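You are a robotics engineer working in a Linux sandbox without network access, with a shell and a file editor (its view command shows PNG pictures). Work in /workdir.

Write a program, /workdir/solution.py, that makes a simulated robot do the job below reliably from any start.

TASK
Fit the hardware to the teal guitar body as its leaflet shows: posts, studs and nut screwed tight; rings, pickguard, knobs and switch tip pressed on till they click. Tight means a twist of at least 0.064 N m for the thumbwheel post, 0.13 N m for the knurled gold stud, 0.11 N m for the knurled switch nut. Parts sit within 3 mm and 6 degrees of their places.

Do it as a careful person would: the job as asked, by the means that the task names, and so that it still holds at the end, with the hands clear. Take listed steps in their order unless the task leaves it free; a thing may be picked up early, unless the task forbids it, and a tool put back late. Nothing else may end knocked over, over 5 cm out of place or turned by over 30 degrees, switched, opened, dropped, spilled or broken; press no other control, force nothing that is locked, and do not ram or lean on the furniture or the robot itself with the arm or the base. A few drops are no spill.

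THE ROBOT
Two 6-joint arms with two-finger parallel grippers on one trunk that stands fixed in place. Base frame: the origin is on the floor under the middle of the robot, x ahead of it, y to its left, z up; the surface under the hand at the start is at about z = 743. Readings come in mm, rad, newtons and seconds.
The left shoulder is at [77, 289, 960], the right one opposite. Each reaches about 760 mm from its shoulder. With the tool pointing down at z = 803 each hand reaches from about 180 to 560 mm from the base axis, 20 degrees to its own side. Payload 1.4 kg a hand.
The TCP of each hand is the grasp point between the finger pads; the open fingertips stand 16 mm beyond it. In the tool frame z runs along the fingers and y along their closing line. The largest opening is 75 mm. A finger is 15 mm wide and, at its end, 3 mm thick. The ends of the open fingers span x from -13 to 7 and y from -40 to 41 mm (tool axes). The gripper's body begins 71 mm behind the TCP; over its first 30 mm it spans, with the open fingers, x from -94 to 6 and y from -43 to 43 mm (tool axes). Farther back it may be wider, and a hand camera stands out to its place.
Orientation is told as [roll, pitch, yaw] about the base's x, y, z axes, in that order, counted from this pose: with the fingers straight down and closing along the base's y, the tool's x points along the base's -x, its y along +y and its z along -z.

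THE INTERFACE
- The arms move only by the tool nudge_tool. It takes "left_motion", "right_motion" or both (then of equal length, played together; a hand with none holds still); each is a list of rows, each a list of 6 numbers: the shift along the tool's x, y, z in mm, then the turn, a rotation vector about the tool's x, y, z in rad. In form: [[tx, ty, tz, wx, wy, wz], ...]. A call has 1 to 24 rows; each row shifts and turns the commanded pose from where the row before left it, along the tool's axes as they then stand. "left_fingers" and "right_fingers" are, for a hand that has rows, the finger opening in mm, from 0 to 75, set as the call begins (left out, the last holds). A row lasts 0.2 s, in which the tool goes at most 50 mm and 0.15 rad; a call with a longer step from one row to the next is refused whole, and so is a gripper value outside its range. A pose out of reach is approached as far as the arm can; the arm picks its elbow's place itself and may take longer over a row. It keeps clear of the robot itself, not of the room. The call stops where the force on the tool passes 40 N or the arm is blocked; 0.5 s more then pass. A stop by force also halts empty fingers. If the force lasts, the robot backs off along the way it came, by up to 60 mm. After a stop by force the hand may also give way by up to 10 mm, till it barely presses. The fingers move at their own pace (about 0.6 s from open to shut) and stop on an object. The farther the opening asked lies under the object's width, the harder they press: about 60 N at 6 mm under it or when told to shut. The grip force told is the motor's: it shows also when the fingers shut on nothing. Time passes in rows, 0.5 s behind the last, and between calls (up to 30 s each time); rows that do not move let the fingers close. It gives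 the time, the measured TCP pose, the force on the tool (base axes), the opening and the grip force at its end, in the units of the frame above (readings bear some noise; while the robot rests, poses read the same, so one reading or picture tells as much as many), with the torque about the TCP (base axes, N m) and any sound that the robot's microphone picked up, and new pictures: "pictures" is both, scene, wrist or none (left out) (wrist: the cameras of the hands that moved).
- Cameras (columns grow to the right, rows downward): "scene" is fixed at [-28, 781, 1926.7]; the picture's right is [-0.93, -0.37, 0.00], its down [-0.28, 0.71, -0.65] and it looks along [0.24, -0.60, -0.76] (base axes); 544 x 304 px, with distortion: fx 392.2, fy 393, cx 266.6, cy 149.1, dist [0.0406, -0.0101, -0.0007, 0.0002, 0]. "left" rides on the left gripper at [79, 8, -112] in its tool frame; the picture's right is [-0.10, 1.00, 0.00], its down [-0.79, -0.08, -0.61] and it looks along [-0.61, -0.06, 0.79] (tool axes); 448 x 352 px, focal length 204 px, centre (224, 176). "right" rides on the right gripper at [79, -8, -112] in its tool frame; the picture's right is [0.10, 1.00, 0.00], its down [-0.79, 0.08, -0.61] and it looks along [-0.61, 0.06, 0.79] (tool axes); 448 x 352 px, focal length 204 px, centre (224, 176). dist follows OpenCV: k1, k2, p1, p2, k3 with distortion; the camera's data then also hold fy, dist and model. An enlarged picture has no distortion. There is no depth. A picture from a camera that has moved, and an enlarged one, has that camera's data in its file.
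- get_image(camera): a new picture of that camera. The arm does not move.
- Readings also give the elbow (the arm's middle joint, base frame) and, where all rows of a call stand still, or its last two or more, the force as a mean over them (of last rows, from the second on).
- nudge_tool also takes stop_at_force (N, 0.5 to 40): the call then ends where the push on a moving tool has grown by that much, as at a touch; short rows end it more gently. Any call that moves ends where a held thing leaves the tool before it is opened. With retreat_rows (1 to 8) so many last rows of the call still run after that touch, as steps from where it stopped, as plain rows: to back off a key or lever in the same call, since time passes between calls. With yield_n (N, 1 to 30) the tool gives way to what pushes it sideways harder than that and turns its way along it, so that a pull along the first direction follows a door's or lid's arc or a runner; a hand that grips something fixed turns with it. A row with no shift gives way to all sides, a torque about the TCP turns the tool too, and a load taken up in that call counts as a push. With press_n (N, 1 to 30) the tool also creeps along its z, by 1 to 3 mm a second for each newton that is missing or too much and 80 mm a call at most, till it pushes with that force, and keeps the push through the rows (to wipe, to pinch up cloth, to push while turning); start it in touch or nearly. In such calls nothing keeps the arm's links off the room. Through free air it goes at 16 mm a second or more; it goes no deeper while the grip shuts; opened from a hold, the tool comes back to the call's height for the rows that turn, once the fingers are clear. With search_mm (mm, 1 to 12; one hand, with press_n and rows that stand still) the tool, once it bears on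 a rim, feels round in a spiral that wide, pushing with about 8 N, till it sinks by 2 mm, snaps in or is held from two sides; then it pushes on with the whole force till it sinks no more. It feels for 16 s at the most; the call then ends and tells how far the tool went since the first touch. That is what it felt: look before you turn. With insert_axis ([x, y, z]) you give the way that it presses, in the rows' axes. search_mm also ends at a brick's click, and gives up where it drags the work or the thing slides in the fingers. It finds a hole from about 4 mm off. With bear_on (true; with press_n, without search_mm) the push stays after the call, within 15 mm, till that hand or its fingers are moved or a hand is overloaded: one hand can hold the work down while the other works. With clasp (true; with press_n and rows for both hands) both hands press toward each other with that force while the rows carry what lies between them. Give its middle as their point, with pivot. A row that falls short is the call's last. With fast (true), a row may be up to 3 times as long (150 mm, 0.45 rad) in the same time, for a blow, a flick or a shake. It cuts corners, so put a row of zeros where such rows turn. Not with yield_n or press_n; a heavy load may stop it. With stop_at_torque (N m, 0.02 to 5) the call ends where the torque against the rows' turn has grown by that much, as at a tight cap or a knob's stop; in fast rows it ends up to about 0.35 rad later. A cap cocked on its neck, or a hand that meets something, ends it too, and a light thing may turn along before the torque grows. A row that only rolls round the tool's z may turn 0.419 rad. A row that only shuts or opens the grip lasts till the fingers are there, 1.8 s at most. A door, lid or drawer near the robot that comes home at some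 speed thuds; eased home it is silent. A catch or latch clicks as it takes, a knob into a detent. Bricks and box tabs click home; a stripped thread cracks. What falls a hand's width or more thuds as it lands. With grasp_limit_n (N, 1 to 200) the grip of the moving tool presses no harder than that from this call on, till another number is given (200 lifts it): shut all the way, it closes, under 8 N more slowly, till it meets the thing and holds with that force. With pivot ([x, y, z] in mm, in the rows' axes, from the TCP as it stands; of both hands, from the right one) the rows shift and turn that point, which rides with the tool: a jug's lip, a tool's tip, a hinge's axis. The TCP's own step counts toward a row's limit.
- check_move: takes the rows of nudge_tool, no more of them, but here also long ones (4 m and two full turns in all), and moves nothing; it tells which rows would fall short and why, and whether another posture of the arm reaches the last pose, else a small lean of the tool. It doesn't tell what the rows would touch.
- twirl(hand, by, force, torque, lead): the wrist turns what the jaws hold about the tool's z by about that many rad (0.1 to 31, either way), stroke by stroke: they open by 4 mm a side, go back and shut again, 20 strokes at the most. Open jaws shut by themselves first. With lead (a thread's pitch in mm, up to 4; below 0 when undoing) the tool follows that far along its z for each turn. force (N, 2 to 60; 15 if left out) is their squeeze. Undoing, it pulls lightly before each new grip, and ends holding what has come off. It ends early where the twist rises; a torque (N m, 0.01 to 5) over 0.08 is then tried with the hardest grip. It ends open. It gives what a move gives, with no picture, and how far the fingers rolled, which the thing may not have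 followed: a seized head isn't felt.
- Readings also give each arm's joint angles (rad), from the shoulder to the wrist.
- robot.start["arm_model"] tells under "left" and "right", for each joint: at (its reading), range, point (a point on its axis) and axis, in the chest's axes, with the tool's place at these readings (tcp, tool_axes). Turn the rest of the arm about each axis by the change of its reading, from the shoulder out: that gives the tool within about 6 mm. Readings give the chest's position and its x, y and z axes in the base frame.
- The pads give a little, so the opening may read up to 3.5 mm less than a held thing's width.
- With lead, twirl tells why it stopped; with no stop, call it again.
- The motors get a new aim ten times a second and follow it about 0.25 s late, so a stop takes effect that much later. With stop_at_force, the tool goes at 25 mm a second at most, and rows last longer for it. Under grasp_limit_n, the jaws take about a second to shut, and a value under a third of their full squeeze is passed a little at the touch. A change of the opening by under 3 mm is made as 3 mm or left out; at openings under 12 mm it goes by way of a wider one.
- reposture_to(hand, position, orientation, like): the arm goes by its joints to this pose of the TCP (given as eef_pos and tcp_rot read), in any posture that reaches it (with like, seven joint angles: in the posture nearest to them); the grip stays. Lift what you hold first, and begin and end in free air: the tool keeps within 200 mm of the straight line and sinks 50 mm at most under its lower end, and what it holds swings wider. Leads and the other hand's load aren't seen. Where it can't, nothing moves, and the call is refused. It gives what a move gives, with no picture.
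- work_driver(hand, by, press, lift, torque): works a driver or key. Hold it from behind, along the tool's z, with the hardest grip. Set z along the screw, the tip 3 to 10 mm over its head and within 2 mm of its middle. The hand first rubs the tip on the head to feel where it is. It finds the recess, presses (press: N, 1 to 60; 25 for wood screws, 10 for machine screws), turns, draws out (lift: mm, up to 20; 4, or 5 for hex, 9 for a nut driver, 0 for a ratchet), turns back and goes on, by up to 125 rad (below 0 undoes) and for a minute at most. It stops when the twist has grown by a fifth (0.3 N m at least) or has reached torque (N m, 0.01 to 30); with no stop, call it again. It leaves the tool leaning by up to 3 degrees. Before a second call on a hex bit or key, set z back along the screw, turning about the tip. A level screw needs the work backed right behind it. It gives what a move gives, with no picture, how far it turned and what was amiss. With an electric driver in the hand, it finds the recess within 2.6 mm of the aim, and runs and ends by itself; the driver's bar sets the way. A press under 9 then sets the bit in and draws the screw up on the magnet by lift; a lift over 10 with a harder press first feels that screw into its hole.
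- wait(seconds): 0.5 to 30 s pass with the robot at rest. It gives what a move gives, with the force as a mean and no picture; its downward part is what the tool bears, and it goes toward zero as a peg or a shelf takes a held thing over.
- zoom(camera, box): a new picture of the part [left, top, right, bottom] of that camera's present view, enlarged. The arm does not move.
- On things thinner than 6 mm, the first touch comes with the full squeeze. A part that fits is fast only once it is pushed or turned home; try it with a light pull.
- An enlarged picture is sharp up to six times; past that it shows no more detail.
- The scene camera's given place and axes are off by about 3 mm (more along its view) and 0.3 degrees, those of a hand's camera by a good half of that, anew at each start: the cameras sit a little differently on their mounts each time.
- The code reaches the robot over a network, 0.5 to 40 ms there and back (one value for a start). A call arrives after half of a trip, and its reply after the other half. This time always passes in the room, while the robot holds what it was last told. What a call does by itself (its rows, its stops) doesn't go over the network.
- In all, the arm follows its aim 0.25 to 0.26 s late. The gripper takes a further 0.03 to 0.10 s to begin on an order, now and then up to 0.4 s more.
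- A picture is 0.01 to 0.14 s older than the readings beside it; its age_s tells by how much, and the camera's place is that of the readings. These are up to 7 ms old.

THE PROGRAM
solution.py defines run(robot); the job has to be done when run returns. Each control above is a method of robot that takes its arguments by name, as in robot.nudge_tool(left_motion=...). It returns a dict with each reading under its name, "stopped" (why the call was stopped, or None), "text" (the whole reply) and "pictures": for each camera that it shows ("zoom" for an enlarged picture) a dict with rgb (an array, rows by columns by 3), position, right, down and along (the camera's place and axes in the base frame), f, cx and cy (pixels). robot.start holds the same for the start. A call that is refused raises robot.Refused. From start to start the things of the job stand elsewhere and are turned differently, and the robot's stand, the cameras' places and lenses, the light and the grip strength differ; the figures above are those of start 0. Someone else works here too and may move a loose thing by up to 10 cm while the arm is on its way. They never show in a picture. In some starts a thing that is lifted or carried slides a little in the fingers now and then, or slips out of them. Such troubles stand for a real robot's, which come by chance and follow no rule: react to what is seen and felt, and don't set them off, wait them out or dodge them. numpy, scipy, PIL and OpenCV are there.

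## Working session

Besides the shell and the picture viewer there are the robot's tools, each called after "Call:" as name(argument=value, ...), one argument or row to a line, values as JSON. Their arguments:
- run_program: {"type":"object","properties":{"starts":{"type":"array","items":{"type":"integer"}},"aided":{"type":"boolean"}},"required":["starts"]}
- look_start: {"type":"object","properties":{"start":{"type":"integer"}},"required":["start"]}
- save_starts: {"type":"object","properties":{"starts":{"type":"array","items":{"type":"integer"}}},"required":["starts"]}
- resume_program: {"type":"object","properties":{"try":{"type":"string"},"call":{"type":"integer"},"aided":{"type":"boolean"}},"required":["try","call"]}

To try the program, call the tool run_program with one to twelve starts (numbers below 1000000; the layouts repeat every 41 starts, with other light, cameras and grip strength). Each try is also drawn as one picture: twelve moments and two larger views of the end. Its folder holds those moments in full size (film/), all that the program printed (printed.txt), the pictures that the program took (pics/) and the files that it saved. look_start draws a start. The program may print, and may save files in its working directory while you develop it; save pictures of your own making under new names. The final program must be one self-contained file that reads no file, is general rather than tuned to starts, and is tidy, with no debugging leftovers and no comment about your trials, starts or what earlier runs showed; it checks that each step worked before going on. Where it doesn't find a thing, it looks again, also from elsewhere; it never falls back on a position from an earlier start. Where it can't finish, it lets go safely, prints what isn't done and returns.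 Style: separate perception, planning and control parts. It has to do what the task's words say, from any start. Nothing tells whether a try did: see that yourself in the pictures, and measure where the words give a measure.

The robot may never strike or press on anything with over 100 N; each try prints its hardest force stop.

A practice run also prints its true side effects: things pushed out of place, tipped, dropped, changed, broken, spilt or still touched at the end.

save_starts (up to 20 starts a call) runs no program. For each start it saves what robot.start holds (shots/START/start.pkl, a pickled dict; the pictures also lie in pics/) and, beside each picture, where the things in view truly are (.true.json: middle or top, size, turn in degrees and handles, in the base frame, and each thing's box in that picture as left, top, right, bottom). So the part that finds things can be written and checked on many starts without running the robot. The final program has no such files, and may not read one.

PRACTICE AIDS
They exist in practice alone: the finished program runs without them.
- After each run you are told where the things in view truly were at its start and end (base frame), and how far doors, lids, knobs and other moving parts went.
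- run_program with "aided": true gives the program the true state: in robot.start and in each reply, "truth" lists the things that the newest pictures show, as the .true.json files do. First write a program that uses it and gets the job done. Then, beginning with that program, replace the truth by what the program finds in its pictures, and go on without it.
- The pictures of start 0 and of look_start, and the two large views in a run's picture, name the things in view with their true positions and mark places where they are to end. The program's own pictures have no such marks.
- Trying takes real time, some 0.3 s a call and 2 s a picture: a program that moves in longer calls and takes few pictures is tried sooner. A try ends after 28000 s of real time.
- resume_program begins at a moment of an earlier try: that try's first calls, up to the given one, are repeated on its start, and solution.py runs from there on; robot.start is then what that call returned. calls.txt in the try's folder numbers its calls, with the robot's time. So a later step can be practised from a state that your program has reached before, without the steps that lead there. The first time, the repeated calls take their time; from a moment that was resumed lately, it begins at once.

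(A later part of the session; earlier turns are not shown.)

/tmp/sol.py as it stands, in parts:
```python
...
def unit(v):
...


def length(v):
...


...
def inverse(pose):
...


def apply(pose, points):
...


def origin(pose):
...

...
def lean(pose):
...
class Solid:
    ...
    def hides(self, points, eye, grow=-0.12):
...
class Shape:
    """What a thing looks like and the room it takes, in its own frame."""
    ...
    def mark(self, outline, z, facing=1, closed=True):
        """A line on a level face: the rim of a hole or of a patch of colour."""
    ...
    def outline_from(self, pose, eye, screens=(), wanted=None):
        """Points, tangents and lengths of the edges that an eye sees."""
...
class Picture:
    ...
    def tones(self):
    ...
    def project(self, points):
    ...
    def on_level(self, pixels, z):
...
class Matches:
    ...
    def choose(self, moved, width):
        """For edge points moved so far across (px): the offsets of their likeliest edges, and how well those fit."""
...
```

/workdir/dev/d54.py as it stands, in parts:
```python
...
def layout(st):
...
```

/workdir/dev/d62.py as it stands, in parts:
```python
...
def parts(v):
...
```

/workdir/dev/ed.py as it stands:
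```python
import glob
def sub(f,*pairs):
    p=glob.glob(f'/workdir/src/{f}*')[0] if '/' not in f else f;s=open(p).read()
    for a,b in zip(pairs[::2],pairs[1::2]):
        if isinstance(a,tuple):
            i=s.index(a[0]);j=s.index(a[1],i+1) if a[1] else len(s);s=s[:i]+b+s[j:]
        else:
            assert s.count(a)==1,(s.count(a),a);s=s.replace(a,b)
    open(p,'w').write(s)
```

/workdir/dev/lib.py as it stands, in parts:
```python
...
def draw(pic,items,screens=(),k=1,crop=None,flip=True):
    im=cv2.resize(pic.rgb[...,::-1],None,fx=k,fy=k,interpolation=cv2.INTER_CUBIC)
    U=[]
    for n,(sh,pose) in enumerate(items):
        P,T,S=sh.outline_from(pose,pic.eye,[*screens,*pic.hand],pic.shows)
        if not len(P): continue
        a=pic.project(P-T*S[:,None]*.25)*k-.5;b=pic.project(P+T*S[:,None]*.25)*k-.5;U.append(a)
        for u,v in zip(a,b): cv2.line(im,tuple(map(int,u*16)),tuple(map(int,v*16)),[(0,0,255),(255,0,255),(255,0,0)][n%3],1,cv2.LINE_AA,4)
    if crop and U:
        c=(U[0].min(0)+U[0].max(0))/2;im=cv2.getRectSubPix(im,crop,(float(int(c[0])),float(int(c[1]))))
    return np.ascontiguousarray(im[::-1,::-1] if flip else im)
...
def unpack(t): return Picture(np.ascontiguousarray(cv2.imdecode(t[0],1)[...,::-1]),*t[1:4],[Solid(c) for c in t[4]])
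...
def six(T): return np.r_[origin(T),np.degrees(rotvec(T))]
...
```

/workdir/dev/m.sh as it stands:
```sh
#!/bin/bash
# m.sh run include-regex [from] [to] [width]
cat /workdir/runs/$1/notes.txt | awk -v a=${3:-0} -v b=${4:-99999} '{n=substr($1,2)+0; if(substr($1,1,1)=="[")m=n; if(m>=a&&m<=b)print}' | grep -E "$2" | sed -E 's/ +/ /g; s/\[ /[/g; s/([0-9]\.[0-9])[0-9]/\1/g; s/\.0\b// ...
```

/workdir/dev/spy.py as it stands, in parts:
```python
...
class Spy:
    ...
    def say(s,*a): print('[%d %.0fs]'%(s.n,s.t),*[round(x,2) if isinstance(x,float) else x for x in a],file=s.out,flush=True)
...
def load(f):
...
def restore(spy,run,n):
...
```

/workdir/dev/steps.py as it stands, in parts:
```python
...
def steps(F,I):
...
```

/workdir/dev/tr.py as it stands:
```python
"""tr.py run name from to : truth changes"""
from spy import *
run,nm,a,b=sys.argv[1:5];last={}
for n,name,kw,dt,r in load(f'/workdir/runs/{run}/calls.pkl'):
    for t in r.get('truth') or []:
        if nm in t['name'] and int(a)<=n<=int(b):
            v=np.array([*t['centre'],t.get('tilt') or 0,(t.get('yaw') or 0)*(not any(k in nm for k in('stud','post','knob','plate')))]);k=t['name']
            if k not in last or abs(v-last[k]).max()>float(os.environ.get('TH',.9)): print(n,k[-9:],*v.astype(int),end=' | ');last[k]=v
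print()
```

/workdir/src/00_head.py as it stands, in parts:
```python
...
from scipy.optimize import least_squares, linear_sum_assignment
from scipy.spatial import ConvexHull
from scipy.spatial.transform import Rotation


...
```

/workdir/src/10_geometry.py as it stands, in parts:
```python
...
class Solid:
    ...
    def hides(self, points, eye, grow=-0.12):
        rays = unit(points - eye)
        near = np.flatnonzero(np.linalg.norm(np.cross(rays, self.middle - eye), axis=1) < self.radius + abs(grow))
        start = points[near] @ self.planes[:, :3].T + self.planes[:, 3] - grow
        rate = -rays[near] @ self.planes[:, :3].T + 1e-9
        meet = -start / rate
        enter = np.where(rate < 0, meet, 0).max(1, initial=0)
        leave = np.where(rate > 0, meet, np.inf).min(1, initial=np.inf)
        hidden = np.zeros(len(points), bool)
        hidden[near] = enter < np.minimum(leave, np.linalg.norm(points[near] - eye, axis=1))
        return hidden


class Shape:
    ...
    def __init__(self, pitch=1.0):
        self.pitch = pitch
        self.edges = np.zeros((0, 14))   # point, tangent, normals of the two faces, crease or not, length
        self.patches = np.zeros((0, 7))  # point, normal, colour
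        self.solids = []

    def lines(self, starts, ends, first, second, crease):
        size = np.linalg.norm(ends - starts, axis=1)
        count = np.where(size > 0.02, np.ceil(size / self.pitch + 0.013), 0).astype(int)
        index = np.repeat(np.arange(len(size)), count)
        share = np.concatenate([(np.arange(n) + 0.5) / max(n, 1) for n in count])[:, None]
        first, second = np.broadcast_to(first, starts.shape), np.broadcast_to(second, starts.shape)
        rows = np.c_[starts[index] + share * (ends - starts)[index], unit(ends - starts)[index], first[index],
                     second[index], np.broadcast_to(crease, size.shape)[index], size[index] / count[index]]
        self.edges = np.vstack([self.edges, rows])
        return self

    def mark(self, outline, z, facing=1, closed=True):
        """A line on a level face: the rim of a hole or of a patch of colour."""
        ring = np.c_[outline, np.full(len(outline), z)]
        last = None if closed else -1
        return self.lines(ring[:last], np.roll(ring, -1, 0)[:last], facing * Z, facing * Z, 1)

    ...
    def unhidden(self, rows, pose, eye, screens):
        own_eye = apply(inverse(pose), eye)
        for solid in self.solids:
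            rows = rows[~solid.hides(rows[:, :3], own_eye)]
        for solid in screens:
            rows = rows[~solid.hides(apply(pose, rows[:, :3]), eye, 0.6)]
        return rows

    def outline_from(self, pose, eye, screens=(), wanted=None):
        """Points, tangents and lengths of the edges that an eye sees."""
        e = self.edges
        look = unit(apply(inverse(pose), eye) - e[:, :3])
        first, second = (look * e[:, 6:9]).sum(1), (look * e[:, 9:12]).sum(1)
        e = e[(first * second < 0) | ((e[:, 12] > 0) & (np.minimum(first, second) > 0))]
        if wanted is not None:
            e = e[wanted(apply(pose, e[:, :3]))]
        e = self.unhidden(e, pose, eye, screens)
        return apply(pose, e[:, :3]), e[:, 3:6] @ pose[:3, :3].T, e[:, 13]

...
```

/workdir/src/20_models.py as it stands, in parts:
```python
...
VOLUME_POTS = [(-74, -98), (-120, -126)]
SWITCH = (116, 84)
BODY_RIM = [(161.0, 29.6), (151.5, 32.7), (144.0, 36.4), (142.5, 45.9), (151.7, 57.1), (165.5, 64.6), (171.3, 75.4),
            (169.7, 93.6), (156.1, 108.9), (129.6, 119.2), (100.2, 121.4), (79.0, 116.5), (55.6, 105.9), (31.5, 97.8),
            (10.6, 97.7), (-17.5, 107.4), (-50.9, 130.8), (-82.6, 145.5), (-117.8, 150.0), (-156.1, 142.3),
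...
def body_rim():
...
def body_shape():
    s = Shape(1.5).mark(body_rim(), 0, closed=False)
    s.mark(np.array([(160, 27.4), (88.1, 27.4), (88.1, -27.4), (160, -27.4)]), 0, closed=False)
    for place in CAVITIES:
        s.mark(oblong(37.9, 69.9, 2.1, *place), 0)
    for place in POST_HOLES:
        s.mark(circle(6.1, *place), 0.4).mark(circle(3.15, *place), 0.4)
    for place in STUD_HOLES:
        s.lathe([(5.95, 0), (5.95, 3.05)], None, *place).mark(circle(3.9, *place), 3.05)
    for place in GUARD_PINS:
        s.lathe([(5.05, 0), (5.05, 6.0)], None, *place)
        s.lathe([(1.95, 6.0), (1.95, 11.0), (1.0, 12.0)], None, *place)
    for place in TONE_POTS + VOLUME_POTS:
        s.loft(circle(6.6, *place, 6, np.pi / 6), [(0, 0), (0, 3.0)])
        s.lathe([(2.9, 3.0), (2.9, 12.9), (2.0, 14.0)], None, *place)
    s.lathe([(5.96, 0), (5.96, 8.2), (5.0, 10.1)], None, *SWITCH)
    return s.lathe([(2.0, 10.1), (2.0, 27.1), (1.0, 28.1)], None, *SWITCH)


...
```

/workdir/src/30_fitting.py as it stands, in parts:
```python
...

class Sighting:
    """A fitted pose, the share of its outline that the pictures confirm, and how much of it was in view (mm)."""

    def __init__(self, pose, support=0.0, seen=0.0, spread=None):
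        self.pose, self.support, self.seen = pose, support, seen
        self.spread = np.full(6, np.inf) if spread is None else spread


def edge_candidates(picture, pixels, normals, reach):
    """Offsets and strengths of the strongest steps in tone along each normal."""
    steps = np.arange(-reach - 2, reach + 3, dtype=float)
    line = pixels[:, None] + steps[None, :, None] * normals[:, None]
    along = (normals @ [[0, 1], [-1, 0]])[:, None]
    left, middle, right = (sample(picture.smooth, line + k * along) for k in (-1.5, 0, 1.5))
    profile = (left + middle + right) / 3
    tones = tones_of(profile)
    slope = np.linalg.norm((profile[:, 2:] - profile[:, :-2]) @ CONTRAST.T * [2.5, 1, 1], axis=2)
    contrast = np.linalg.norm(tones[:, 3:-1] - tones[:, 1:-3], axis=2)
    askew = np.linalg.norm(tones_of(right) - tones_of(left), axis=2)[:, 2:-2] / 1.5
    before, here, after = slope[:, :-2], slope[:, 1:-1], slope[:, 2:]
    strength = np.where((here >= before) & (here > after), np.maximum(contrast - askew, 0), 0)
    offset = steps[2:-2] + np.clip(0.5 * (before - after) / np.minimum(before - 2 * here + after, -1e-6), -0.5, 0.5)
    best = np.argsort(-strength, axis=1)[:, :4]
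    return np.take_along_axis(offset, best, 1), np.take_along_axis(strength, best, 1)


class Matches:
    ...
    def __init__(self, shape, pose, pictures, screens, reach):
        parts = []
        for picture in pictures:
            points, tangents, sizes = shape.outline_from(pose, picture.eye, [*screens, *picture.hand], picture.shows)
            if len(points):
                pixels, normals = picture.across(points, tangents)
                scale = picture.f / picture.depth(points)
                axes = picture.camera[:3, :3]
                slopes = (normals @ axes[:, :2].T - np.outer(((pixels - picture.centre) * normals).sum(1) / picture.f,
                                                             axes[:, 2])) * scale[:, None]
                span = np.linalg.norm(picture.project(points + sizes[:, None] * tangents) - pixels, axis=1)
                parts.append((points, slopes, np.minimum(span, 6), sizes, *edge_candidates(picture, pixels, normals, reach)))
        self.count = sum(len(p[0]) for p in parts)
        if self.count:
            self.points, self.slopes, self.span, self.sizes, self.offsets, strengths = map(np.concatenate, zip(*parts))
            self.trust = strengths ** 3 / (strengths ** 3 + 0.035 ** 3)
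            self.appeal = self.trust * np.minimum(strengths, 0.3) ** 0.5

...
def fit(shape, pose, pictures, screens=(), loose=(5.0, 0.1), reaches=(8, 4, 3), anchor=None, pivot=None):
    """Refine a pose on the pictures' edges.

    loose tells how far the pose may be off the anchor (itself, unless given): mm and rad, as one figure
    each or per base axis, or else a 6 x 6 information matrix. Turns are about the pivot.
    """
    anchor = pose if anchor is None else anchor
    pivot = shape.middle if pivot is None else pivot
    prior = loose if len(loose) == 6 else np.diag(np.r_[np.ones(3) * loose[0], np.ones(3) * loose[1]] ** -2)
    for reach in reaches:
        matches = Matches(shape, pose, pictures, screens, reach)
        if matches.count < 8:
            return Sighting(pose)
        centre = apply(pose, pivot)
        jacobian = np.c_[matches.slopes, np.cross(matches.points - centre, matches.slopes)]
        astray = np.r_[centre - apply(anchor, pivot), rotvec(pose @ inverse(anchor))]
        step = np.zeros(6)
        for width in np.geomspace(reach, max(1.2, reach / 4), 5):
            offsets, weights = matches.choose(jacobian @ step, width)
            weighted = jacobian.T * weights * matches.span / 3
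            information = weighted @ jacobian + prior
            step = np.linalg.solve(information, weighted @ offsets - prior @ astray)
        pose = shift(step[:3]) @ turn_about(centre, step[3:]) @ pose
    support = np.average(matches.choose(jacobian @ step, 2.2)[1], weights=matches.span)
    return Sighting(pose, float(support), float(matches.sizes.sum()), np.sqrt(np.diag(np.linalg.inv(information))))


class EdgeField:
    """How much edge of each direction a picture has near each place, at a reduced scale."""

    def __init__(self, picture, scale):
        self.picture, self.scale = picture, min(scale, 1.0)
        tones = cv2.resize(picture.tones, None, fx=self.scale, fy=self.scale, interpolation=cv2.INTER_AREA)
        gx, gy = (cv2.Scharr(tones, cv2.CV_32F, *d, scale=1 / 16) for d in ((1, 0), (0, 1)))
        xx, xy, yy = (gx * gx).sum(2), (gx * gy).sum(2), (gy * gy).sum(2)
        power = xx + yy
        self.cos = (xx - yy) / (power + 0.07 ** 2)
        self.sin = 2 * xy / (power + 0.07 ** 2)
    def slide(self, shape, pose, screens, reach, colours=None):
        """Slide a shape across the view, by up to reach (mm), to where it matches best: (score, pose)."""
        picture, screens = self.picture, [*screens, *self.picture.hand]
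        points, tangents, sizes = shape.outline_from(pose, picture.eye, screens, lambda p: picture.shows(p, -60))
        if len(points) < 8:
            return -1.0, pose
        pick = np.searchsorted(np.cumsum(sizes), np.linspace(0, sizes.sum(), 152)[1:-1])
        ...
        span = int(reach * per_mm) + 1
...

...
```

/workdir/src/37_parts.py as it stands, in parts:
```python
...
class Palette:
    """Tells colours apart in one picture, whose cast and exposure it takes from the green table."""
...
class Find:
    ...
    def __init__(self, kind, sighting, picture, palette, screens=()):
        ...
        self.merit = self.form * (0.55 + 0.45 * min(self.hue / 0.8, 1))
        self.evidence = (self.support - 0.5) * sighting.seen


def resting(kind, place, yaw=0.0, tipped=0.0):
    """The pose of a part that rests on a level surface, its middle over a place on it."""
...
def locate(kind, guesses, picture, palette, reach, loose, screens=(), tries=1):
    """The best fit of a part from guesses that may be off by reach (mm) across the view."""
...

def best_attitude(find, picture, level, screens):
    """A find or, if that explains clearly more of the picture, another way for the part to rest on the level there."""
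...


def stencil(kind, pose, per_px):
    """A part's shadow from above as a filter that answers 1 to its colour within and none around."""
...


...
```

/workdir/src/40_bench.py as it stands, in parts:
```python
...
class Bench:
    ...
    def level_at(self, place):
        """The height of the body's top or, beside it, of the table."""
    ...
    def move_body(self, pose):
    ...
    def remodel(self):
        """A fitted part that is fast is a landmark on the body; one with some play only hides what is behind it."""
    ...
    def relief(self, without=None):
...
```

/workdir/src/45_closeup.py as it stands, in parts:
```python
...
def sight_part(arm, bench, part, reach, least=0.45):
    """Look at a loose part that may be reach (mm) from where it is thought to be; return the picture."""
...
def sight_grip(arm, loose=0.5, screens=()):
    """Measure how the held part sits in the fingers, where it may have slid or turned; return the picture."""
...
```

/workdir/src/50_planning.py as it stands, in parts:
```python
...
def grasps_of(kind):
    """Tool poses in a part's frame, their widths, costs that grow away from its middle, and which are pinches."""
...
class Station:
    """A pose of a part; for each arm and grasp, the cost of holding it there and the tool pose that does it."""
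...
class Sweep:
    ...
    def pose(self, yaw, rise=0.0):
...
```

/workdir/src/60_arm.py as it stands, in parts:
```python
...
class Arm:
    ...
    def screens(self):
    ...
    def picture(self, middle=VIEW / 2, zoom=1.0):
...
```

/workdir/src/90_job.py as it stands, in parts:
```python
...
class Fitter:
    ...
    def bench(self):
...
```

```bash
cd /workdir/dev; python - <<'E'
from ed import sub
sub('/workdir/dev/tr.py',"    for t in r.get('truth') or []:\n        if nm in t['name'] and","    for i,t in enumerate([t for t in r.get('truth') or [] if nm in t['name']]):\n        if","k=t['name']","k=str(i)")
E
R='TROUB|plan|drag|take|closed|>>'; ./m.sh 033_start8 "$R" 362 384 170 | head -9;./m.sh 033_start8 "drag|>>|TROU" 480 496 250 | head -4; echo; ./m.sh 033_start9 "TROUB|drag|assig|>>" 1260 1480 130 | grep -v "assigned [^p]"| head -14; ./m.sh 033_start9 "$R" 1530 1561 150 | head -9;  ./m.sh 033_start4 "$R" 1625 1640 200 | tail -4; RUN=033 python pick.py 500 8:382 9:1559 9:1290:90
```

```text
[362 463s] plan tailpiece n 49 total 19 pick 7.3 put 6.2 left tilt 0.8 0.8 from [745 88.4 747.2] to 42 [540. 208. 740.8] mins [7.3 inf] [0.7 0.1]
[368 469s] take 18.5 [0.2 -0.3 -0] [-5.5 2.2 1. ]
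[375 474s] take 0 [1.1 2 -0.1] [1. -0.8 -0.7]
[380 477s] take 0 [1.3 0.7 0.8] [5.5 -1.6 -1.5]
[382 478s] take 0 [1 0.9 0] [0. -0.9 -1. ]
[383 479s] closed 0 22 [1.8 -1.2 -0.4]
[383 479s] TROUBLE the fingers missed the tailpiece [('fit_part', 71), ('fetch', 111), ('take', 76), ('check_grip', 66)]
[489 598s] drag tailpiece 7.9 [-65.7 -5.9 0. ] tilt 0.9 side -0.8 [0 22 14.1]
[492 606s] drag tailpiece 8 [-65.7 -5.6 0. ] tilt 0.9 side -0.8 [-0. 22. 14.1]
[495 610s] TROUBLE a pose is out of the left arm's reach [('fit_part', 71), ('fetch', 107), ('draw_nearer', 116), ('glide', 209), ('line', 206), ('through', 200)]

[1282 1462s] >> nudge_tool {'heard': 'snap'}
[1289 1467s] drag pickup ring -1.8 [-39.7 23.1 0. ] tilt 0.8 side 0.5 [29.6 21.8 -15.1]
[1294 1478s] TROUBLE the pickup ring is not where it was [('fit_part', 71), ('fetch', 107), ('draw_nearer', 112), ('approach', 44)
[1417 1594s] assigned pickup ring 0.9 [694.3 -654.2 749] 0
[1417 1594s] assigned pickguard 1 [570.6 -537.4 758.5] 0
[1417 1594s] drag pickup ring 8.2 [-45.4 7.1 0. ] tilt 0.8 side -0.5 [20.8 0 11.6]
[1420 1629s] drag pickup ring 8.2 [-45.4 7.1 0. ] tilt 0.8 side -0.5 [20.8 0.1 12.2]
[1438 1644s] assigned pickup ring 0.9 [696.4 -657.7 752.3] 0
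[1438 1644s] drag pickup ring inf [-22.7 12.6 0. ] tilt 0.2 side -0.2 [20.8 0 9.5]
[1438 1644s] TROUBLE the hands have no way to move the pickup ring [('fit_part', 71), ('fetch', 107), ('draw_nearer', 112), ('best
[1452 1657s] assigned pickup ring 0.8 [696.7 -657.1 751.6] 0
[1452 1657s] drag pickup ring inf [-22.7 12.6 0. ] tilt 0.2 side -0.2 [20.8 0 9.4]
[1452 1657s] TROUBLE the hands have no way to move the pickup ring [('fit_part', 71), ('fetch', 107), ('draw_nearer', 112), ('best
[1466 1671s] assigned pickup ring 0.7 [696.4 -657.5 751.8] 0
[1535 1754s] plan pickguard n 61 total 11.1 pick 3.2 put 7.8 right tilt 0.6 0.6 from [399.8 232.9 750.5] to 0 [391.5 -265.4 793.1] mins [0 2.4] [19.3 
[1538 1758s] plan pickguard n 61 total 11.3 pick 3.5 put 7.8 right tilt 0.6 0.6 from [401.3 233.9 749.4 ] to 0 [391.5 -265.4 793.1] mins [0 2.5] [19.3
[1541 1762s] take 13.4 [-0.2 0.3 1.7] [-3.2 -4.1 -1.9]
[1548 1766s] take 0 [-1 -1.9 -4.2] [-0.5 0.3 1. ]
[1554 1770s] take 0 [-0.9 -1.8 -4.3] [3.3 3.2 2.2]
[1560 1774s] take 0 [-0.7 -1.4 -4.2] [0.3 -0.1 2.6]
[1560 1774s] TROUBLE the fingers do not get round the pickguard [('fit_part', 71), ('fetch', 111), ('take', 72), ('straddle', 60)]
[1633 1838s] drag amber knob 6.1 [-25 6.9 0. ] tilt 0.9 side 0.8 [-0 0 15.6]
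[1636 1845s] drag amber knob 6.1 [-25 7 0. ] tilt 0.9 side -0.8 [0. -0. 15.5]
[1638 1854s] >> nudge_tool {'stopped': 'stopped in row 18 (left hand): the force on the tool passed its limit at 40 N (the readings are from after the stop); the commanded pose is now the measured one
[1638 1854s] TROUBLE the left arm: stopped in row 18 (left hand): the force on the tool passed its limit at 40 N (the readings are from after the stop); the commanded pose is now the measured one [('f
```

View /workdir/v/a.png

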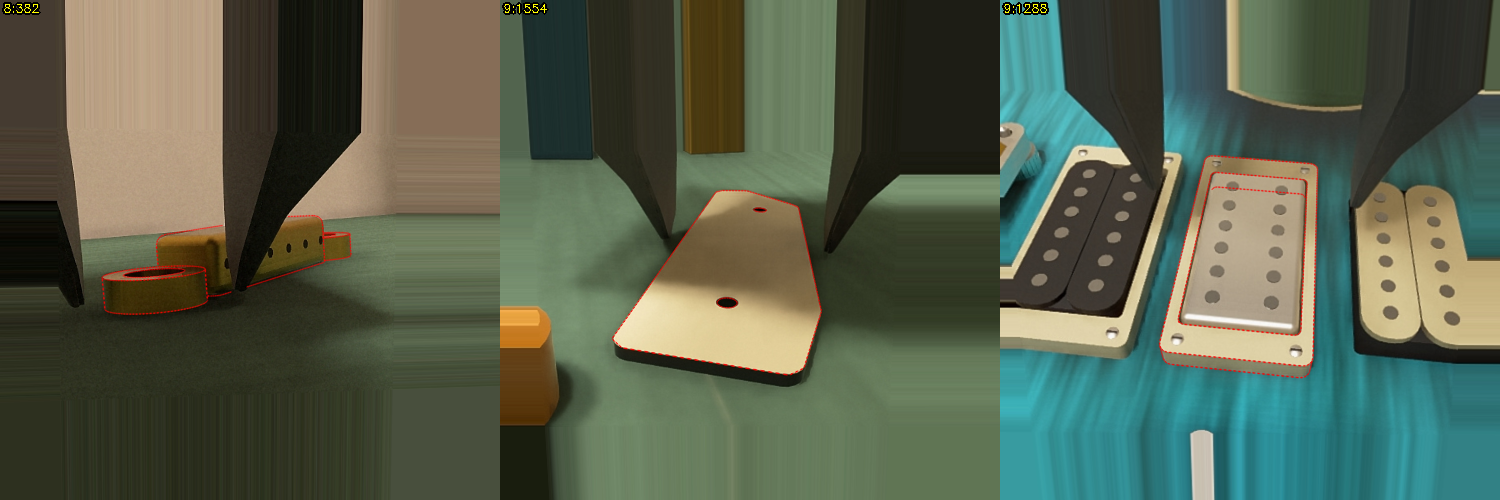

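```bash
cd /workdir/dev; TH=6 python tr.py 033_start9 ring 1283 1300 | head -c 400; echo; TH=6 python tr.py 033_start9 ring 1 3 | head -c 200;echo; ./m.sh 033_start9 "plan pickg" 1480 1534 200 | head -3;  ./m.sh 033_start9 " part |attit" 1289 1294 200; python c.py 033_start4 1634 1638 | cut -c1-110; python c.py 033_start9 1290 1293 | cut -c1-110;cp ../runs/033_start9/film/00_0s.png ../v/b.png
```

```text
1283 0 470 -170 789 0 -90 | 1283 1 712 -631 744 0 145 | 1283 2 470 -226 789 0 90 | 

1 0 474 -487 744 0 -81 | 1 1 712 -631 744 0 145 | 1 2 487 -611 744 0 82 | 

[1505 1711s] plan pickguard n 61 total 29.1 pick 8.9 put 2.7 right tilt 0.7 0.7 from [570.6 -537.4 758.5] to 39 [399.1 230.3 741.5] mins [inf 3.3] [19.3 0.7]
[1509 1722s] plan pickguard n 61 total 27.4 pick 5.1 put 4.8 right tilt 0.6 0.6 from [575.7 -538.3 758.8] to 39 [399.1 230.3 741.5] mins [inf 3.6] [19.3 0.7]
[1512 1726s] plan pickguard n 61 total 29 pick 8.8 put 2.7 right tilt 0.7 0.7 from [569.8 -537.8 759.6] to 39 [399.1 230.3 741.5] mins [inf 3.3] [19.3 0.7]
[1294 1478s] attitude 1.1 0.1 -257.3 [(0.4, 0.1, -244)]
[1294 1478s] part 18 sup 0.1 hue 0 merit 0 moved [16.3 -7.8 1.7] lean 1.1 foot -2
1634 nud l 22  75.0 [746 123 796] [0.32, 1.34, 0.82, 0.05, 1.62, -1.54] [-3  2  1] 75.0 []
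1635 rep l 1   [746 123 796] [0.32, 1.34, 0.82, 0.05, 1.62, -1.54] [-3  1  0] 75.0 []
1637 nud l 20   [723 127 805] [0.23, 1.26, 0.8, 0.13, 1.54, 0.28] [ 4 -1  0] 75.0 []
1638 nud l 19   [745 124 781] [0.17, 1.38, 0.79, 0.04, 1.48, 1.58] [0 0 0] 75.0 []
1290 nud r 15   [ 285 -482  984] [-0.59, 0.17, 1.62, 1.31, 1.58, -0.59] [1 0 0] 58.5 []
1291 rep r 1   [ 285 -481  984] [-0.59, 0.17, 1.62, 1.31, 1.58, -0.59] [ 1  0 -1] 58.5 []
1292 nud l 23  75.0 [295 166 814] [0.32, 0.03, 2.58, 0.24, 1.52, 1.39] [2 1 0] 75.0 []
1293 rep l 1   [294 166 813] [0.33, 0.03, 2.58, 0.24, 1.52, 1.39] [2 0 0] 75.0 []
```

```bash
cd /workdir/dev; cat d73.py | head -40; time python d73.py 2>&1 | cut -c1-150 | head -50
```

```text
from d54 import *
for st in (4,9,16,19):
    b=layout(st)
    for part in b.parts:
        if part.pose is not None:
            a=min(arms,key=lambda a:length(part.middle-a.base))
            if length((part.middle-a.base)[:2])>680:
                print(st,end=' ')
                try: best_drag(b,a,part)
                except Trouble as e: print(e)
4 drag amber knob 6.11 [-25.16   6.55   0.  ] tilt 0.96 side -0.82 [-0.    0.   15.57]
9 drag pickup ring 6.2 [-58.97  29.63   0.  ] tilt 0.9 side -0.56 [21.   -0.   10.67]
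16 drag bridge -1.24 [-45.9   47.43   0.  ] tilt 0.84 side -0.53 [ 20.09 -24.12   8.04]
19 drag tailpiece 0.64 [-32.29  57.56   0.  ] tilt 0.84 side 0.74 [-20.93  23.73   8.11]
19 drag pickup ring -0.92 [-65.58   7.47   0.  ] tilt 0.72 side -0.66 [-12.49  23.12   2.09]
real	0m3.601s
user	0m3.652s
sys	0m0.139s
```

```bash
cd /workdir/dev; cat d54.py | head -30 | cut -c1-220; cat > d82.py <<'E'
from d54 import *
import lib
for st in range(20):
    b=layout(st)
    for part in b.parts:
        if part.pose is not None:
            a=min(arms,key=lambda a:length(part.middle-a.base));d=length((part.middle-a.base)[:2])
            if d>610:
                s=Station(part.kind,part.pose,arms,b,b.relief(part));G=grasps_of(part.kind);c=s.costs.min(0)
                print(st,part.kind.name[-9:],int(d),'%.0f/%.0f'%(c[~G[3]].min(),c.min()),end=' | ')
E
python d82.py | head -c 2500
```

```text
"""planner on true layouts"""
from spy import *
class FA:
    def __init__(s,side): s.side=side;s.sign=1 if side=='left' else -1;s.base=np.array([60,300.*s.sign,959.9]);s.mount=camera_mount(s.sign)
    def as_read(s,q): return q
NAMES={'amber volume knob':VOLUME_KNOB,'black tone knob':TONE_KNOB,'cream pickguard':PICKGUARD,'gold tailpiece':TAILPIECE,'knurled gold stud':STUD,'round switch plate':PLATE,'saddle bridge':BRIDGE,**KINDS}
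def layout(st):
    N={}
    for g in sorted(glob.glob(f'/workdir/shots/{st}/pics/*.true.json')):
        d=json.load(open(g))
        for t in (d if isinstance(d,list) else d.get('things',d)): N[(t['name'],tuple(t['centre']))]=t
    b=Bench(shift(416,-180,785)@turn(-Z*np.pi/2));b.ground[:]=740;b.green[:]=GRID[...,0]>230;b.green[GRID[...,1]<-650]=0
    b.ground[GRID[...,1]<-690]=1300
    for t in N.values():
        k=NAMES.get(t['name'])
        if k:
            p=next(p for p in b.missing if p.kind is k);p.pose=resting(k,np.r_[t['centre'][:2],753.5 if k is PICKGUARD else 740],np.radians(t['yaw']))
    return b
arms=[FA('left'),FA('right')]
if __name__=='__main__':
  for st in range(20):
    b=layout(st);s0=lib.say
    for part,(k,seat) in zip(b.parts,STEPS):
        if part.pose is not None and min(length((part.middle-a.base)[:2]) for a in arms)>540:
            L=[];lib.say=lambda*a:L.append(a);a=min(arms,key=lambda a:length(part.middle-a.base));v=(part.middle-a.base)[:2]
            try:
                if next_move(b,arms,part,b.body@seat) is None: best_drag(b,a,part);lib.say=s0;say(st,round(length(v)),*L[-1])
                elif L[0][5]>11: lib.say=s0;say(st,round(length(v)),*L[0][:14])
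            except Trouble as e: print(st,e,k.name,round(length(v)),round(np.degrees(wrap(heading(part.pose)+np.pi/2-np.arctan2(v[1],v[0]),np.pi))))
            lib.say=s0
0 ckup ring 681 9/7 | 3 gold stud 683 4/4 | 3 ckup ring 637 inf/7 | 3 mber knob 650 3/3 | 4 mber knob 722 inf/inf | 4 tch plate 639 3/3 | 7 mber knob 613 2/2 | 8 tailpiece 708 inf/7 | 9 heel post 624 2/2 | 9 tailpiece 661 3/3 | 9 ckup ring 731 inf/inf | 9 tch plate 634 2/2 | 13 humbucker 625 5/5 | 14 gold stud 652 3/3 | 14 ckup ring 682 inf/8 | 16 bridge 684 inf/inf | 16 tch plate 624 3/3 | 17 ckup ring 665 inf/7 | 18 gold stud 642 3/3 | 18 ckup ring 695 inf/7 | 19 tailpiece 715 inf/12 | 19 ckup ring 682 inf/inf | 19 mber knob 643 3/3 | 19 tch plate 643 inf/inf | 
```

View /workdir/v/b.png

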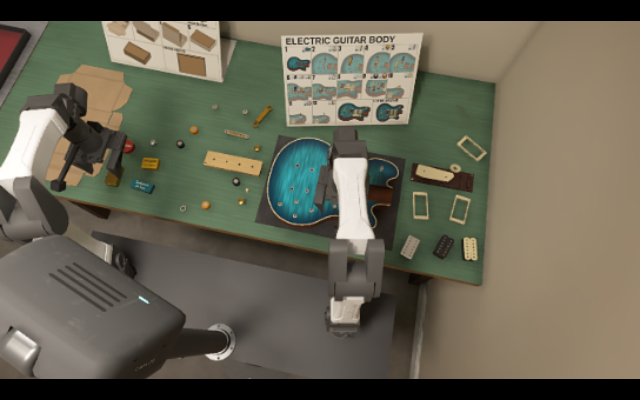

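```bash
cd /workdir/dev; cat > e80.py <<'E'
from ed import sub
sub('10',
'self.edges = np.zeros((0, 14))   # point, tangent, normals of the two faces, crease or not, length',
'self.edges = np.zeros((0, 15))   # point, tangent, normals of the two faces, crease or not, length, brighter side',
'def lines(self, starts, ends, first, second, crease):','def lines(self, starts, ends, first, second, crease, brighter=0):',
'''second[index], np.broadcast_to(crease, size.shape)[index], size[index] / count[index]]''',
'''second[index], np.broadcast_to(crease, size.shape)[index], size[index] / count[index],
                     np.full(len(index), brighter)]''',
'''    def mark(self, outline, z, facing=1, closed=True):
        """A line on a level face: the rim of a hole or of a patch of colour."""''',
'''    def mark(self, outline, z, facing=1, closed=True, brighter=0):
        """A line on a level face: the rim of a hole, or of a patch that is brighter to its left (1) or right (-1)."""''',
'facing * Z, facing * Z, 1)','facing * Z, facing * Z, 1, brighter)',
'"""Points, tangents and lengths of the edges that an eye sees."""','"""Points, tangents, lengths and brighter sides of the edges that an eye sees."""',
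'e[:, 3:6] @ pose[:3, :3].T, e[:, 13]','e[:, 3:6] @ pose[:3, :3].T, e[:, 13], e[:, 14]',
'''        for solid in screens:
            rows = rows[~solid.hides(apply(pose, rows[:, :3]), eye, 0.6)]
        return rows
''','''        if screens:
            sight = apply(pose, self.middle) - eye
            others, radii = np.array([s.middle for s in screens]) - eye, np.array([s.radius for s in screens])
            aside = np.linalg.norm(np.cross(others, unit(sight)), axis=1)
            spread = 1.2 * np.linalg.norm(rows[:, :3] - self.middle, axis=1).max(initial=0) / length(sight)
            for k in np.flatnonzero(aside < radii + 1 + spread * np.linalg.norm(others, axis=1)):
                rows = rows[~screens[k].hides(apply(pose, rows[:, :3]), eye, 0.6)]
        return rows
''',
'''        near = np.flatnonzero(np.linalg.norm(np.cross(rays, self.middle - eye), axis=1) < self.radius + abs(grow))
''','''        sight = self.middle - eye
        near = np.flatnonzero(sight @ sight - (rays @ sight) ** 2 < (self.radius + abs(grow)) ** 2)
''')
sub('20','''    s = Shape(1.5).mark(body_rim(), 0, closed=False)
''','''    rim = body_rim()
    s = Shape(1.5).mark(rim, 0, closed=False, brighter=1)
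    s.mark((rim + BINDING * unit(np.gradient(rim, axis=0) @ [[0, 1], [-1, 0]]))[::2], 0, closed=False, brighter=-1)
''','SWITCH = (116, 84)\n','SWITCH = (116, 84)\nBINDING = 3.3    # the width of the cream strip along the rim\n')
sub('30',
('class Sighting:','def edge_candidates'),'''class Sighting:
    """A fitted pose, the share of its outline that the pictures confirm, and how much of it was in view (mm)."""

    def __init__(self, pose, matches=None, agreement=None):
        self.pose, self.matches, self.agreement = pose, matches, agreement
        self.support = float(np.average(agreement, weights=matches.span)) if matches else 0.0
        self.seen = float(matches.sizes.sum()) if matches else 0.0

    def evidence(self, eye):
        """By how many mm the confirmed outline outweighs the rest; edges that the eye sees as one count once."""
        if not self.matches:
            return -np.inf
        sights = self.matches.points - eye
        points = unit(sights) * np.linalg.norm(sights, axis=1).mean()
        spans = self.matches.span / np.linalg.norm(self.matches.slopes, axis=1)
        crowding = np.exp(-cdist(points, points, "sqeuclidean")) @ spans / np.sqrt(np.pi)
        return float((self.agreement - 0.5) @ (spans / np.maximum(crowding, 1)))


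''',
'def edge_candidates(picture, pixels, normals, reach):','def edge_candidates(picture, pixels, normals, brighter, reach):',
'''    offset = steps[2:-2] +''','''    strength[brighter[:, None] * (tones[:, 3:-1, 0] - tones[:, 1:-3, 0]) < 0] = 0
    offset = steps[2:-2] +''',
'points, tangents, sizes = shape.outline_from(pose, picture.eye, [*screens, *picture.hand], picture.shows)',
'points, tangents, sizes, brighter = shape.outline_from(pose, picture.eye, [*screens, *picture.hand], picture.shows)',
'''parts.append((points, slopes, np.minimum(span, 6), sizes, *edge_candidates(picture, pixels, normals, reach)))''',
'''candidates = edge_candidates(picture, pixels, normals, brighter, reach)
                parts.append((points, slopes, np.minimum(span, 6), sizes, *candidates))''',
'weighted = jacobian.T * weights * matches.span / 3\n','weighted = jacobian.T * weights * matches.span / 3 * (1.2 / width) ** 3\n',
('    support = np.average(matches.choose(jacobian @ step, 2.2)','\n\nclass EdgeField'),'    return Sighting(pose, matches, matches.choose(jacobian @ step, 2.2)[1])\n',
'points, tangents, sizes = shape.outline_from(pose, picture.eye, screens, lambda','points, tangents, sizes, _ = shape.outline_from(pose, picture.eye, screens, lambda')
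sub('00','from scipy.spatial import ConvexHull\n','from scipy.spatial import ConvexHull\nfrom scipy.spatial.distance import cdist\n')
sub('/workdir/dev/lib.py','P,T,S=sh','P,T,S,*_=sh')
sub('37','self.evidence = (self.support - 0.5) * sighting.seen','self.evidence = sighting.evidence(picture.eye)',
('def best_attitude','def stencil'),'''def clearly_better(find, other):
    return find.evidence > other.evidence + 0.12 * abs(other.evidence) + 2


def at_rest(find, picture, level, screens, tipped):
    """The best fit, in the direction of a find, of the same part resting on a level, tipped by an angle."""
    kind = find.kind
    rise = apply(resting(kind, 0 * Z, 0, tipped), kind.shape.middle)[2]
    place = picture.on_level(picture.project(find.middle), level + rise) - Z * rise
    count = 2 if kind.folds and tipped else 20 if 0 < tipped < 3 else 1
    yaws = np.arctan2(-find.pose[0, 1], find.pose[1, 1]) + np.arange(count) * 2 * np.pi / count
    guesses = [resting(kind, place, yaw, tipped) for yaw in yaws]
    return locate(kind, guesses, picture, Palette(picture), 10, (3, 0.1 if tipped else (0.015, 0.015, 0.1)), screens, 2)


def best_attitude(find, picture, level, screens):
    """A part is taken to rest on the level, and much as it was found, unless the picture clearly tells otherwise."""
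    angles = sorted([0, *find.kind.lying], key=lambda tipped: abs(tipped - lean(find.pose)))
    usual, *others = [at_rest(find, picture, level, screens, tipped) for tipped in angles]
    say('  attitude', [(round(lean(r.pose), 1), round(r.support, 2), round(max(r.evidence, -999))) for r in (find, usual, *others)])  #D
    for rival in (max(others, key=lambda each: each.evidence, default=usual), find):
        usual = rival if clearly_better(rival, usual) else usual
    return usual


''')
E
python e80.py; cat > d83.py <<'E'
"""replay kept pictures through the present close-up code"""
from spy import *
import lib,re
class FakeArm:
    def __init__(s,d): s.p=unpack(d['pic']);s.tool=d['tool'];s.empty=False
    def picture_of(s,*a): return s.p
def records(run):
    ns=sorted(int(re.findall(r'state_(\d+)',f)[0]) for f in glob.glob(f'/workdir/runs/{run}/state_*.pkl'));cur=None
    for d in load(f'/workdir/runs/{run}/pics.pkl'):
        k=max([n for n in ns if n<d['n']],default=None)
        if k is None: continue
        if k!=cur: F=restore(None,run,k);F.bench.remodel();cur=k
        if d['tag']=='body': yield d,F.bench;F.bench.move_body(d['pose'])
        else: yield d,F.bench
def part_for(b,d):
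    ps=[p for p in b.parts if p.kind.name==d['kind'] and p.seat is None] or [p for p in b.parts if p.kind.name==d['kind']]
    p=min(ps,key=lambda p:999 if p.pose is None else length(origin(p.pose)-origin(d['guess'])));p.pose=d['guess'];return p
if __name__=='__main__':
  lib.say=lambda*a:0
  for run in sys.argv[2:]:
    out=[]
    for d,b in records(run):
        if d['tag'] in('part','grip'): p=part_for(b,d)
        if sys.argv[1]=='far' and d['tag']=='part' and d['reach']>=18 and b.level_at(origin(d['guess']))==b.table:
            try: sight_part(FakeArm(d),b,p,d['reach'])
            except Trouble: out.append('%d lost'%d['n']);continue
            f=lambda T:apply(T,p.kind.shape.corners)[:,2].min()-b.table
            if abs(f(p.pose)-f(d['pose']))>1.5 or abs(lean(p.pose)-lean(d['pose']))>.06: out.append('%d %s %.0f,%.1f>%.0f,%.1f'%(d['n'],d['kind'][-4:],f(d['pose']),lean(d['pose']),f(p.pose),lean(p.pose)))
        if sys.argv[1]=='grip' and d['tag']=='grip' and length(six(inverse(d['guess'])@d['pose']))>2.5:
            a=FakeArm(d);a.held=p;a.grip=inverse(a.tool)@d['guess']
            try: sight_grip(a,1.0)
            except Trouble: continue
            if length(six(inverse(p.pose)@d['pose']))>1.5: out.append('%d %s %.1f>%.1f'%(d['n'],d['kind'][-4:],length(six(inverse(d['guess'])@d['pose'])),length(six(inverse(d['guess'])@p.pose))))
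        if d['tag'] in('part','grip'): p.pose=d['pose']
    print(run,' | '.join(out)[:520])
E
(python d83.py far 033_start5 033_start8 033_start6 033_start0 > /tmp/a.txt 2>&1 &) ; python d83.py grip 033_start5 033_start8 033_start6 033_start0 033_start1 2>&1 | tail -8; sleep 45; tail -8 /tmp/a.txt
```

```text
033_start5 3048  nut 13.1>1.2 | 3157  nut 5.3>4.0 | 3162  nut 12.7>0.8
033_start8 
033_start6 517 stud 3.4>8.2 | 559 stud 2.7>1.2 | 563 stud 2.9>1.0
033_start0 1240 stud 6.4>1.1 | 2244 late 6.2>0.5
033_start1 
033_start5 130 lost | 138 lost | 257 post -9,1.6>-1,1.6 | 265 post -13,1.6>-0,1.6 | 417 post -12,1.6>-0,1.6 | 574 post -8,1.6>-1,1.6 | 582 post -12,1.6>0,1.6 | 873 post -12,1.6>-0,1.6 | 918 post -13,1.6>-1,1.6 | 1073 post -13,1.6>-0,1.6 | 1223 post -12,1.6>1,1.6 | 1259 post -13,1.6>-0,1.6 | 1267 post -12,1.6>-1,1.6 | 2490 cker -4,0.0>-2,0.0 | 3034  nut -7,0.2>-2,0.0 | 3071  nut -4,0.1>-2,0.0 | 3074  nut -7,0.2>-2,0.0 | 3120  nut -5,0.1>-2,0.0 | 3128  nut -4,0.1>-2,0.0 | 3181  nut -4,0.1>-2,0.0
033_start8 1463 lost | 1865 lost | 1877  nut -4,1.6>-3,1.7
033_start6 334 iece -7,0.1>-2,0.0 | 338 iece -5,0.1>-3,0.0 | 342 iece -10,0.1>-4,0.0 | 384 lost | 396 lost | 1048 idge -5,0.1>-4,0.0 | 1783  nut -5,0.2>1,0.0
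033_start0 1043 lost | 1055 lost | 1163 lost | 1188 stud 3,1.5>0,1.6 | 1215 stud 4,1.2>3,1.1 | 1642 cker -3,0.0>-1,0.0 | 2408  tip 5,0.1>3,0.0
```

```bash
cd /workdir && wc -l src/* && cat src/45_closeup.py
```

```text
    21 src/00_head.py
   253 src/10_geometry.py
    61 src/15_kinematics.py
   231 src/20_models.py
   248 src/30_fitting.py
    71 src/35_colours.py
   161 src/37_parts.py
   228 src/40_bench.py
    69 src/45_closeup.py
   370 src/50_planning.py
   216 src/60_arm.py
   145 src/70_survey.py
   265 src/80_skills.py
   166 src/90_job.py
  2505 total
# =====================================================================================================
# PERCEPTION 5: close looks with a hand's camera
# =====================================================================================================

def sight_part(arm, bench, part, reach, least=0.45):
    """Look at a loose part that may be reach (mm) from where it is thought to be; return the picture."""
    kind, far = part.kind, reach > 6
    picture = arm.picture_of(apply(part.pose, kind.shape.corners), reach + 8)
    screens = bench.around(part, part.middle)
    guesses = variations(kind, part.pose, (0.06,) * far)
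    find = locate(kind, guesses, picture, Palette(picture), reach, (4, 0.05) if far else (1.5, 0.03), screens)
    if far and not part.fast:
        find = best_attitude(find, picture, bench.level_at(find.middle), screens)
    say('  part', reach, 'sup', find.support, 'hue', find.hue, 'merit', find.merit, 'moved', find.middle - part.middle, 'lean', lean(find.pose), 'foot', find.pose[2, 3] - bench.table)  #D
    keep('part', picture, kind=kind.name, pose=find.pose, guess=part.pose, tool=arm.tool, reach=reach)  #D
    if max(find.merit, 0.78 * find.form) < least:
        raise Lost(f"the {kind.name} is not where it was")
    part.pose = settled(kind, find.pose)
    return picture


def settled(kind, pose):
    """A pose that leans by no more than the pictures can tell, set upright."""
    middle = apply(pose, kind.shape.middle)
    return turn_about(middle, swing(pose[:3, 2], Z)) @ pose if lean(pose) * kind.shape.radius < 1.0 else pose


def sight_grip(arm, loose=0.5, screens=()):
    """Measure how the held part sits in the fingers, where it may have slid or turned; return the picture."""
    kind, tool = arm.held.kind, arm.tool
    if arm.empty:
        raise Lost(f"the {kind.name} has slipped out of the fingers")
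    picture = arm.picture_of(apply(tool @ arm.grip, kind.shape.corners), 7)
    axes = np.kron(np.eye(2), tool[:3, :3])
    prior = axes @ np.diag((loose * np.array([1, 0.6, 1, 0.015, 0.05, 0.015])) ** -2) @ axes.T
    per_mm = picture.f / 145
    reaches = [round(reach * per_mm) for reach in (3, 1.6, 0.9) if reach < 2 * loose] + [4, 3]
    sighting = fit(kind.shape, tool @ arm.grip, [picture], screens, prior, reaches)
    if sighting.support < 0.75:
        turns = [Y * angle for angle in np.arange(-4, 5) * 0.12] + [Z * angle for angle in (-0.36, -0.24, -0.12, 0.12, 0.24, 0.36)]
        guesses = [tool @ turn_about(PAD, vector) @ arm.grip for vector in turns]
        slid = locate(kind, guesses, picture, Palette(picture), 9, prior * (loose / 4) ** 2, screens, 3)
        slid = fit(kind.shape, slid.pose, [picture], screens, prior, reaches)
        say('  slid?', sighting.support, slid.support)  #D
        if slid.support > sighting.support + 0.08:
            sighting = slid
    say('  grip', 'sup', sighting.support, 'change', six(inverse(arm.grip) @ inverse(tool) @ sighting.pose), 'y', apply(inverse(tool) @ sighting.pose, kind.shape.middle))  #D
    keep('grip', picture, kind=kind.name, pose=sighting.pose, guess=tool @ arm.grip, tool=tool)  #D
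    if sighting.support < 0.25:
        raise Trouble(f"it is not clear how the {kind.name} sits in the fingers")
    arm.grip, arm.held.pose = inverse(tool) @ sighting.pose, sighting.pose
    return picture


def sight_body(arm, bench, place, loose, close=(), screens=()):
    """Measure the body's pose round a place on it."""
    picture = arm.picture_of(apply(bench.body, [place]), 75)
    guess = bench.body
    if loose > 2:
        guess = EdgeField(picture, 150 / picture.f).slide(bench.guitar, guess, screens, 3 * loose)[1]
    level = turn_about(apply(guess, place), swing(guess[:3, 2], Z)) @ guess
    sighting = fit(bench.guitar, guess, [picture], screens, (loose, (0.006, 0.006, 0.02)), (9, 5, 3), level, place)
    if close:
        sighting = fit(bench.guitar, sighting.pose, [picture, *close], screens, (loose, (0.006, 0.006, 0.02)), (3,), level, place)
    say('  body', 'sup', sighting.support, 'moved', apply(sighting.pose, place) - apply(bench.body, place), np.degrees(rotvec(sighting.pose @ inverse(level))), 'sd', sighting.spread[:3])  #D
    keep('body', picture, pose=sighting.pose, guess=guess, tool=arm.tool)  #D
    if sighting.support < 0.35:
        raise Trouble("the body is not where it was")
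    bench.move_body(sighting.pose)
```

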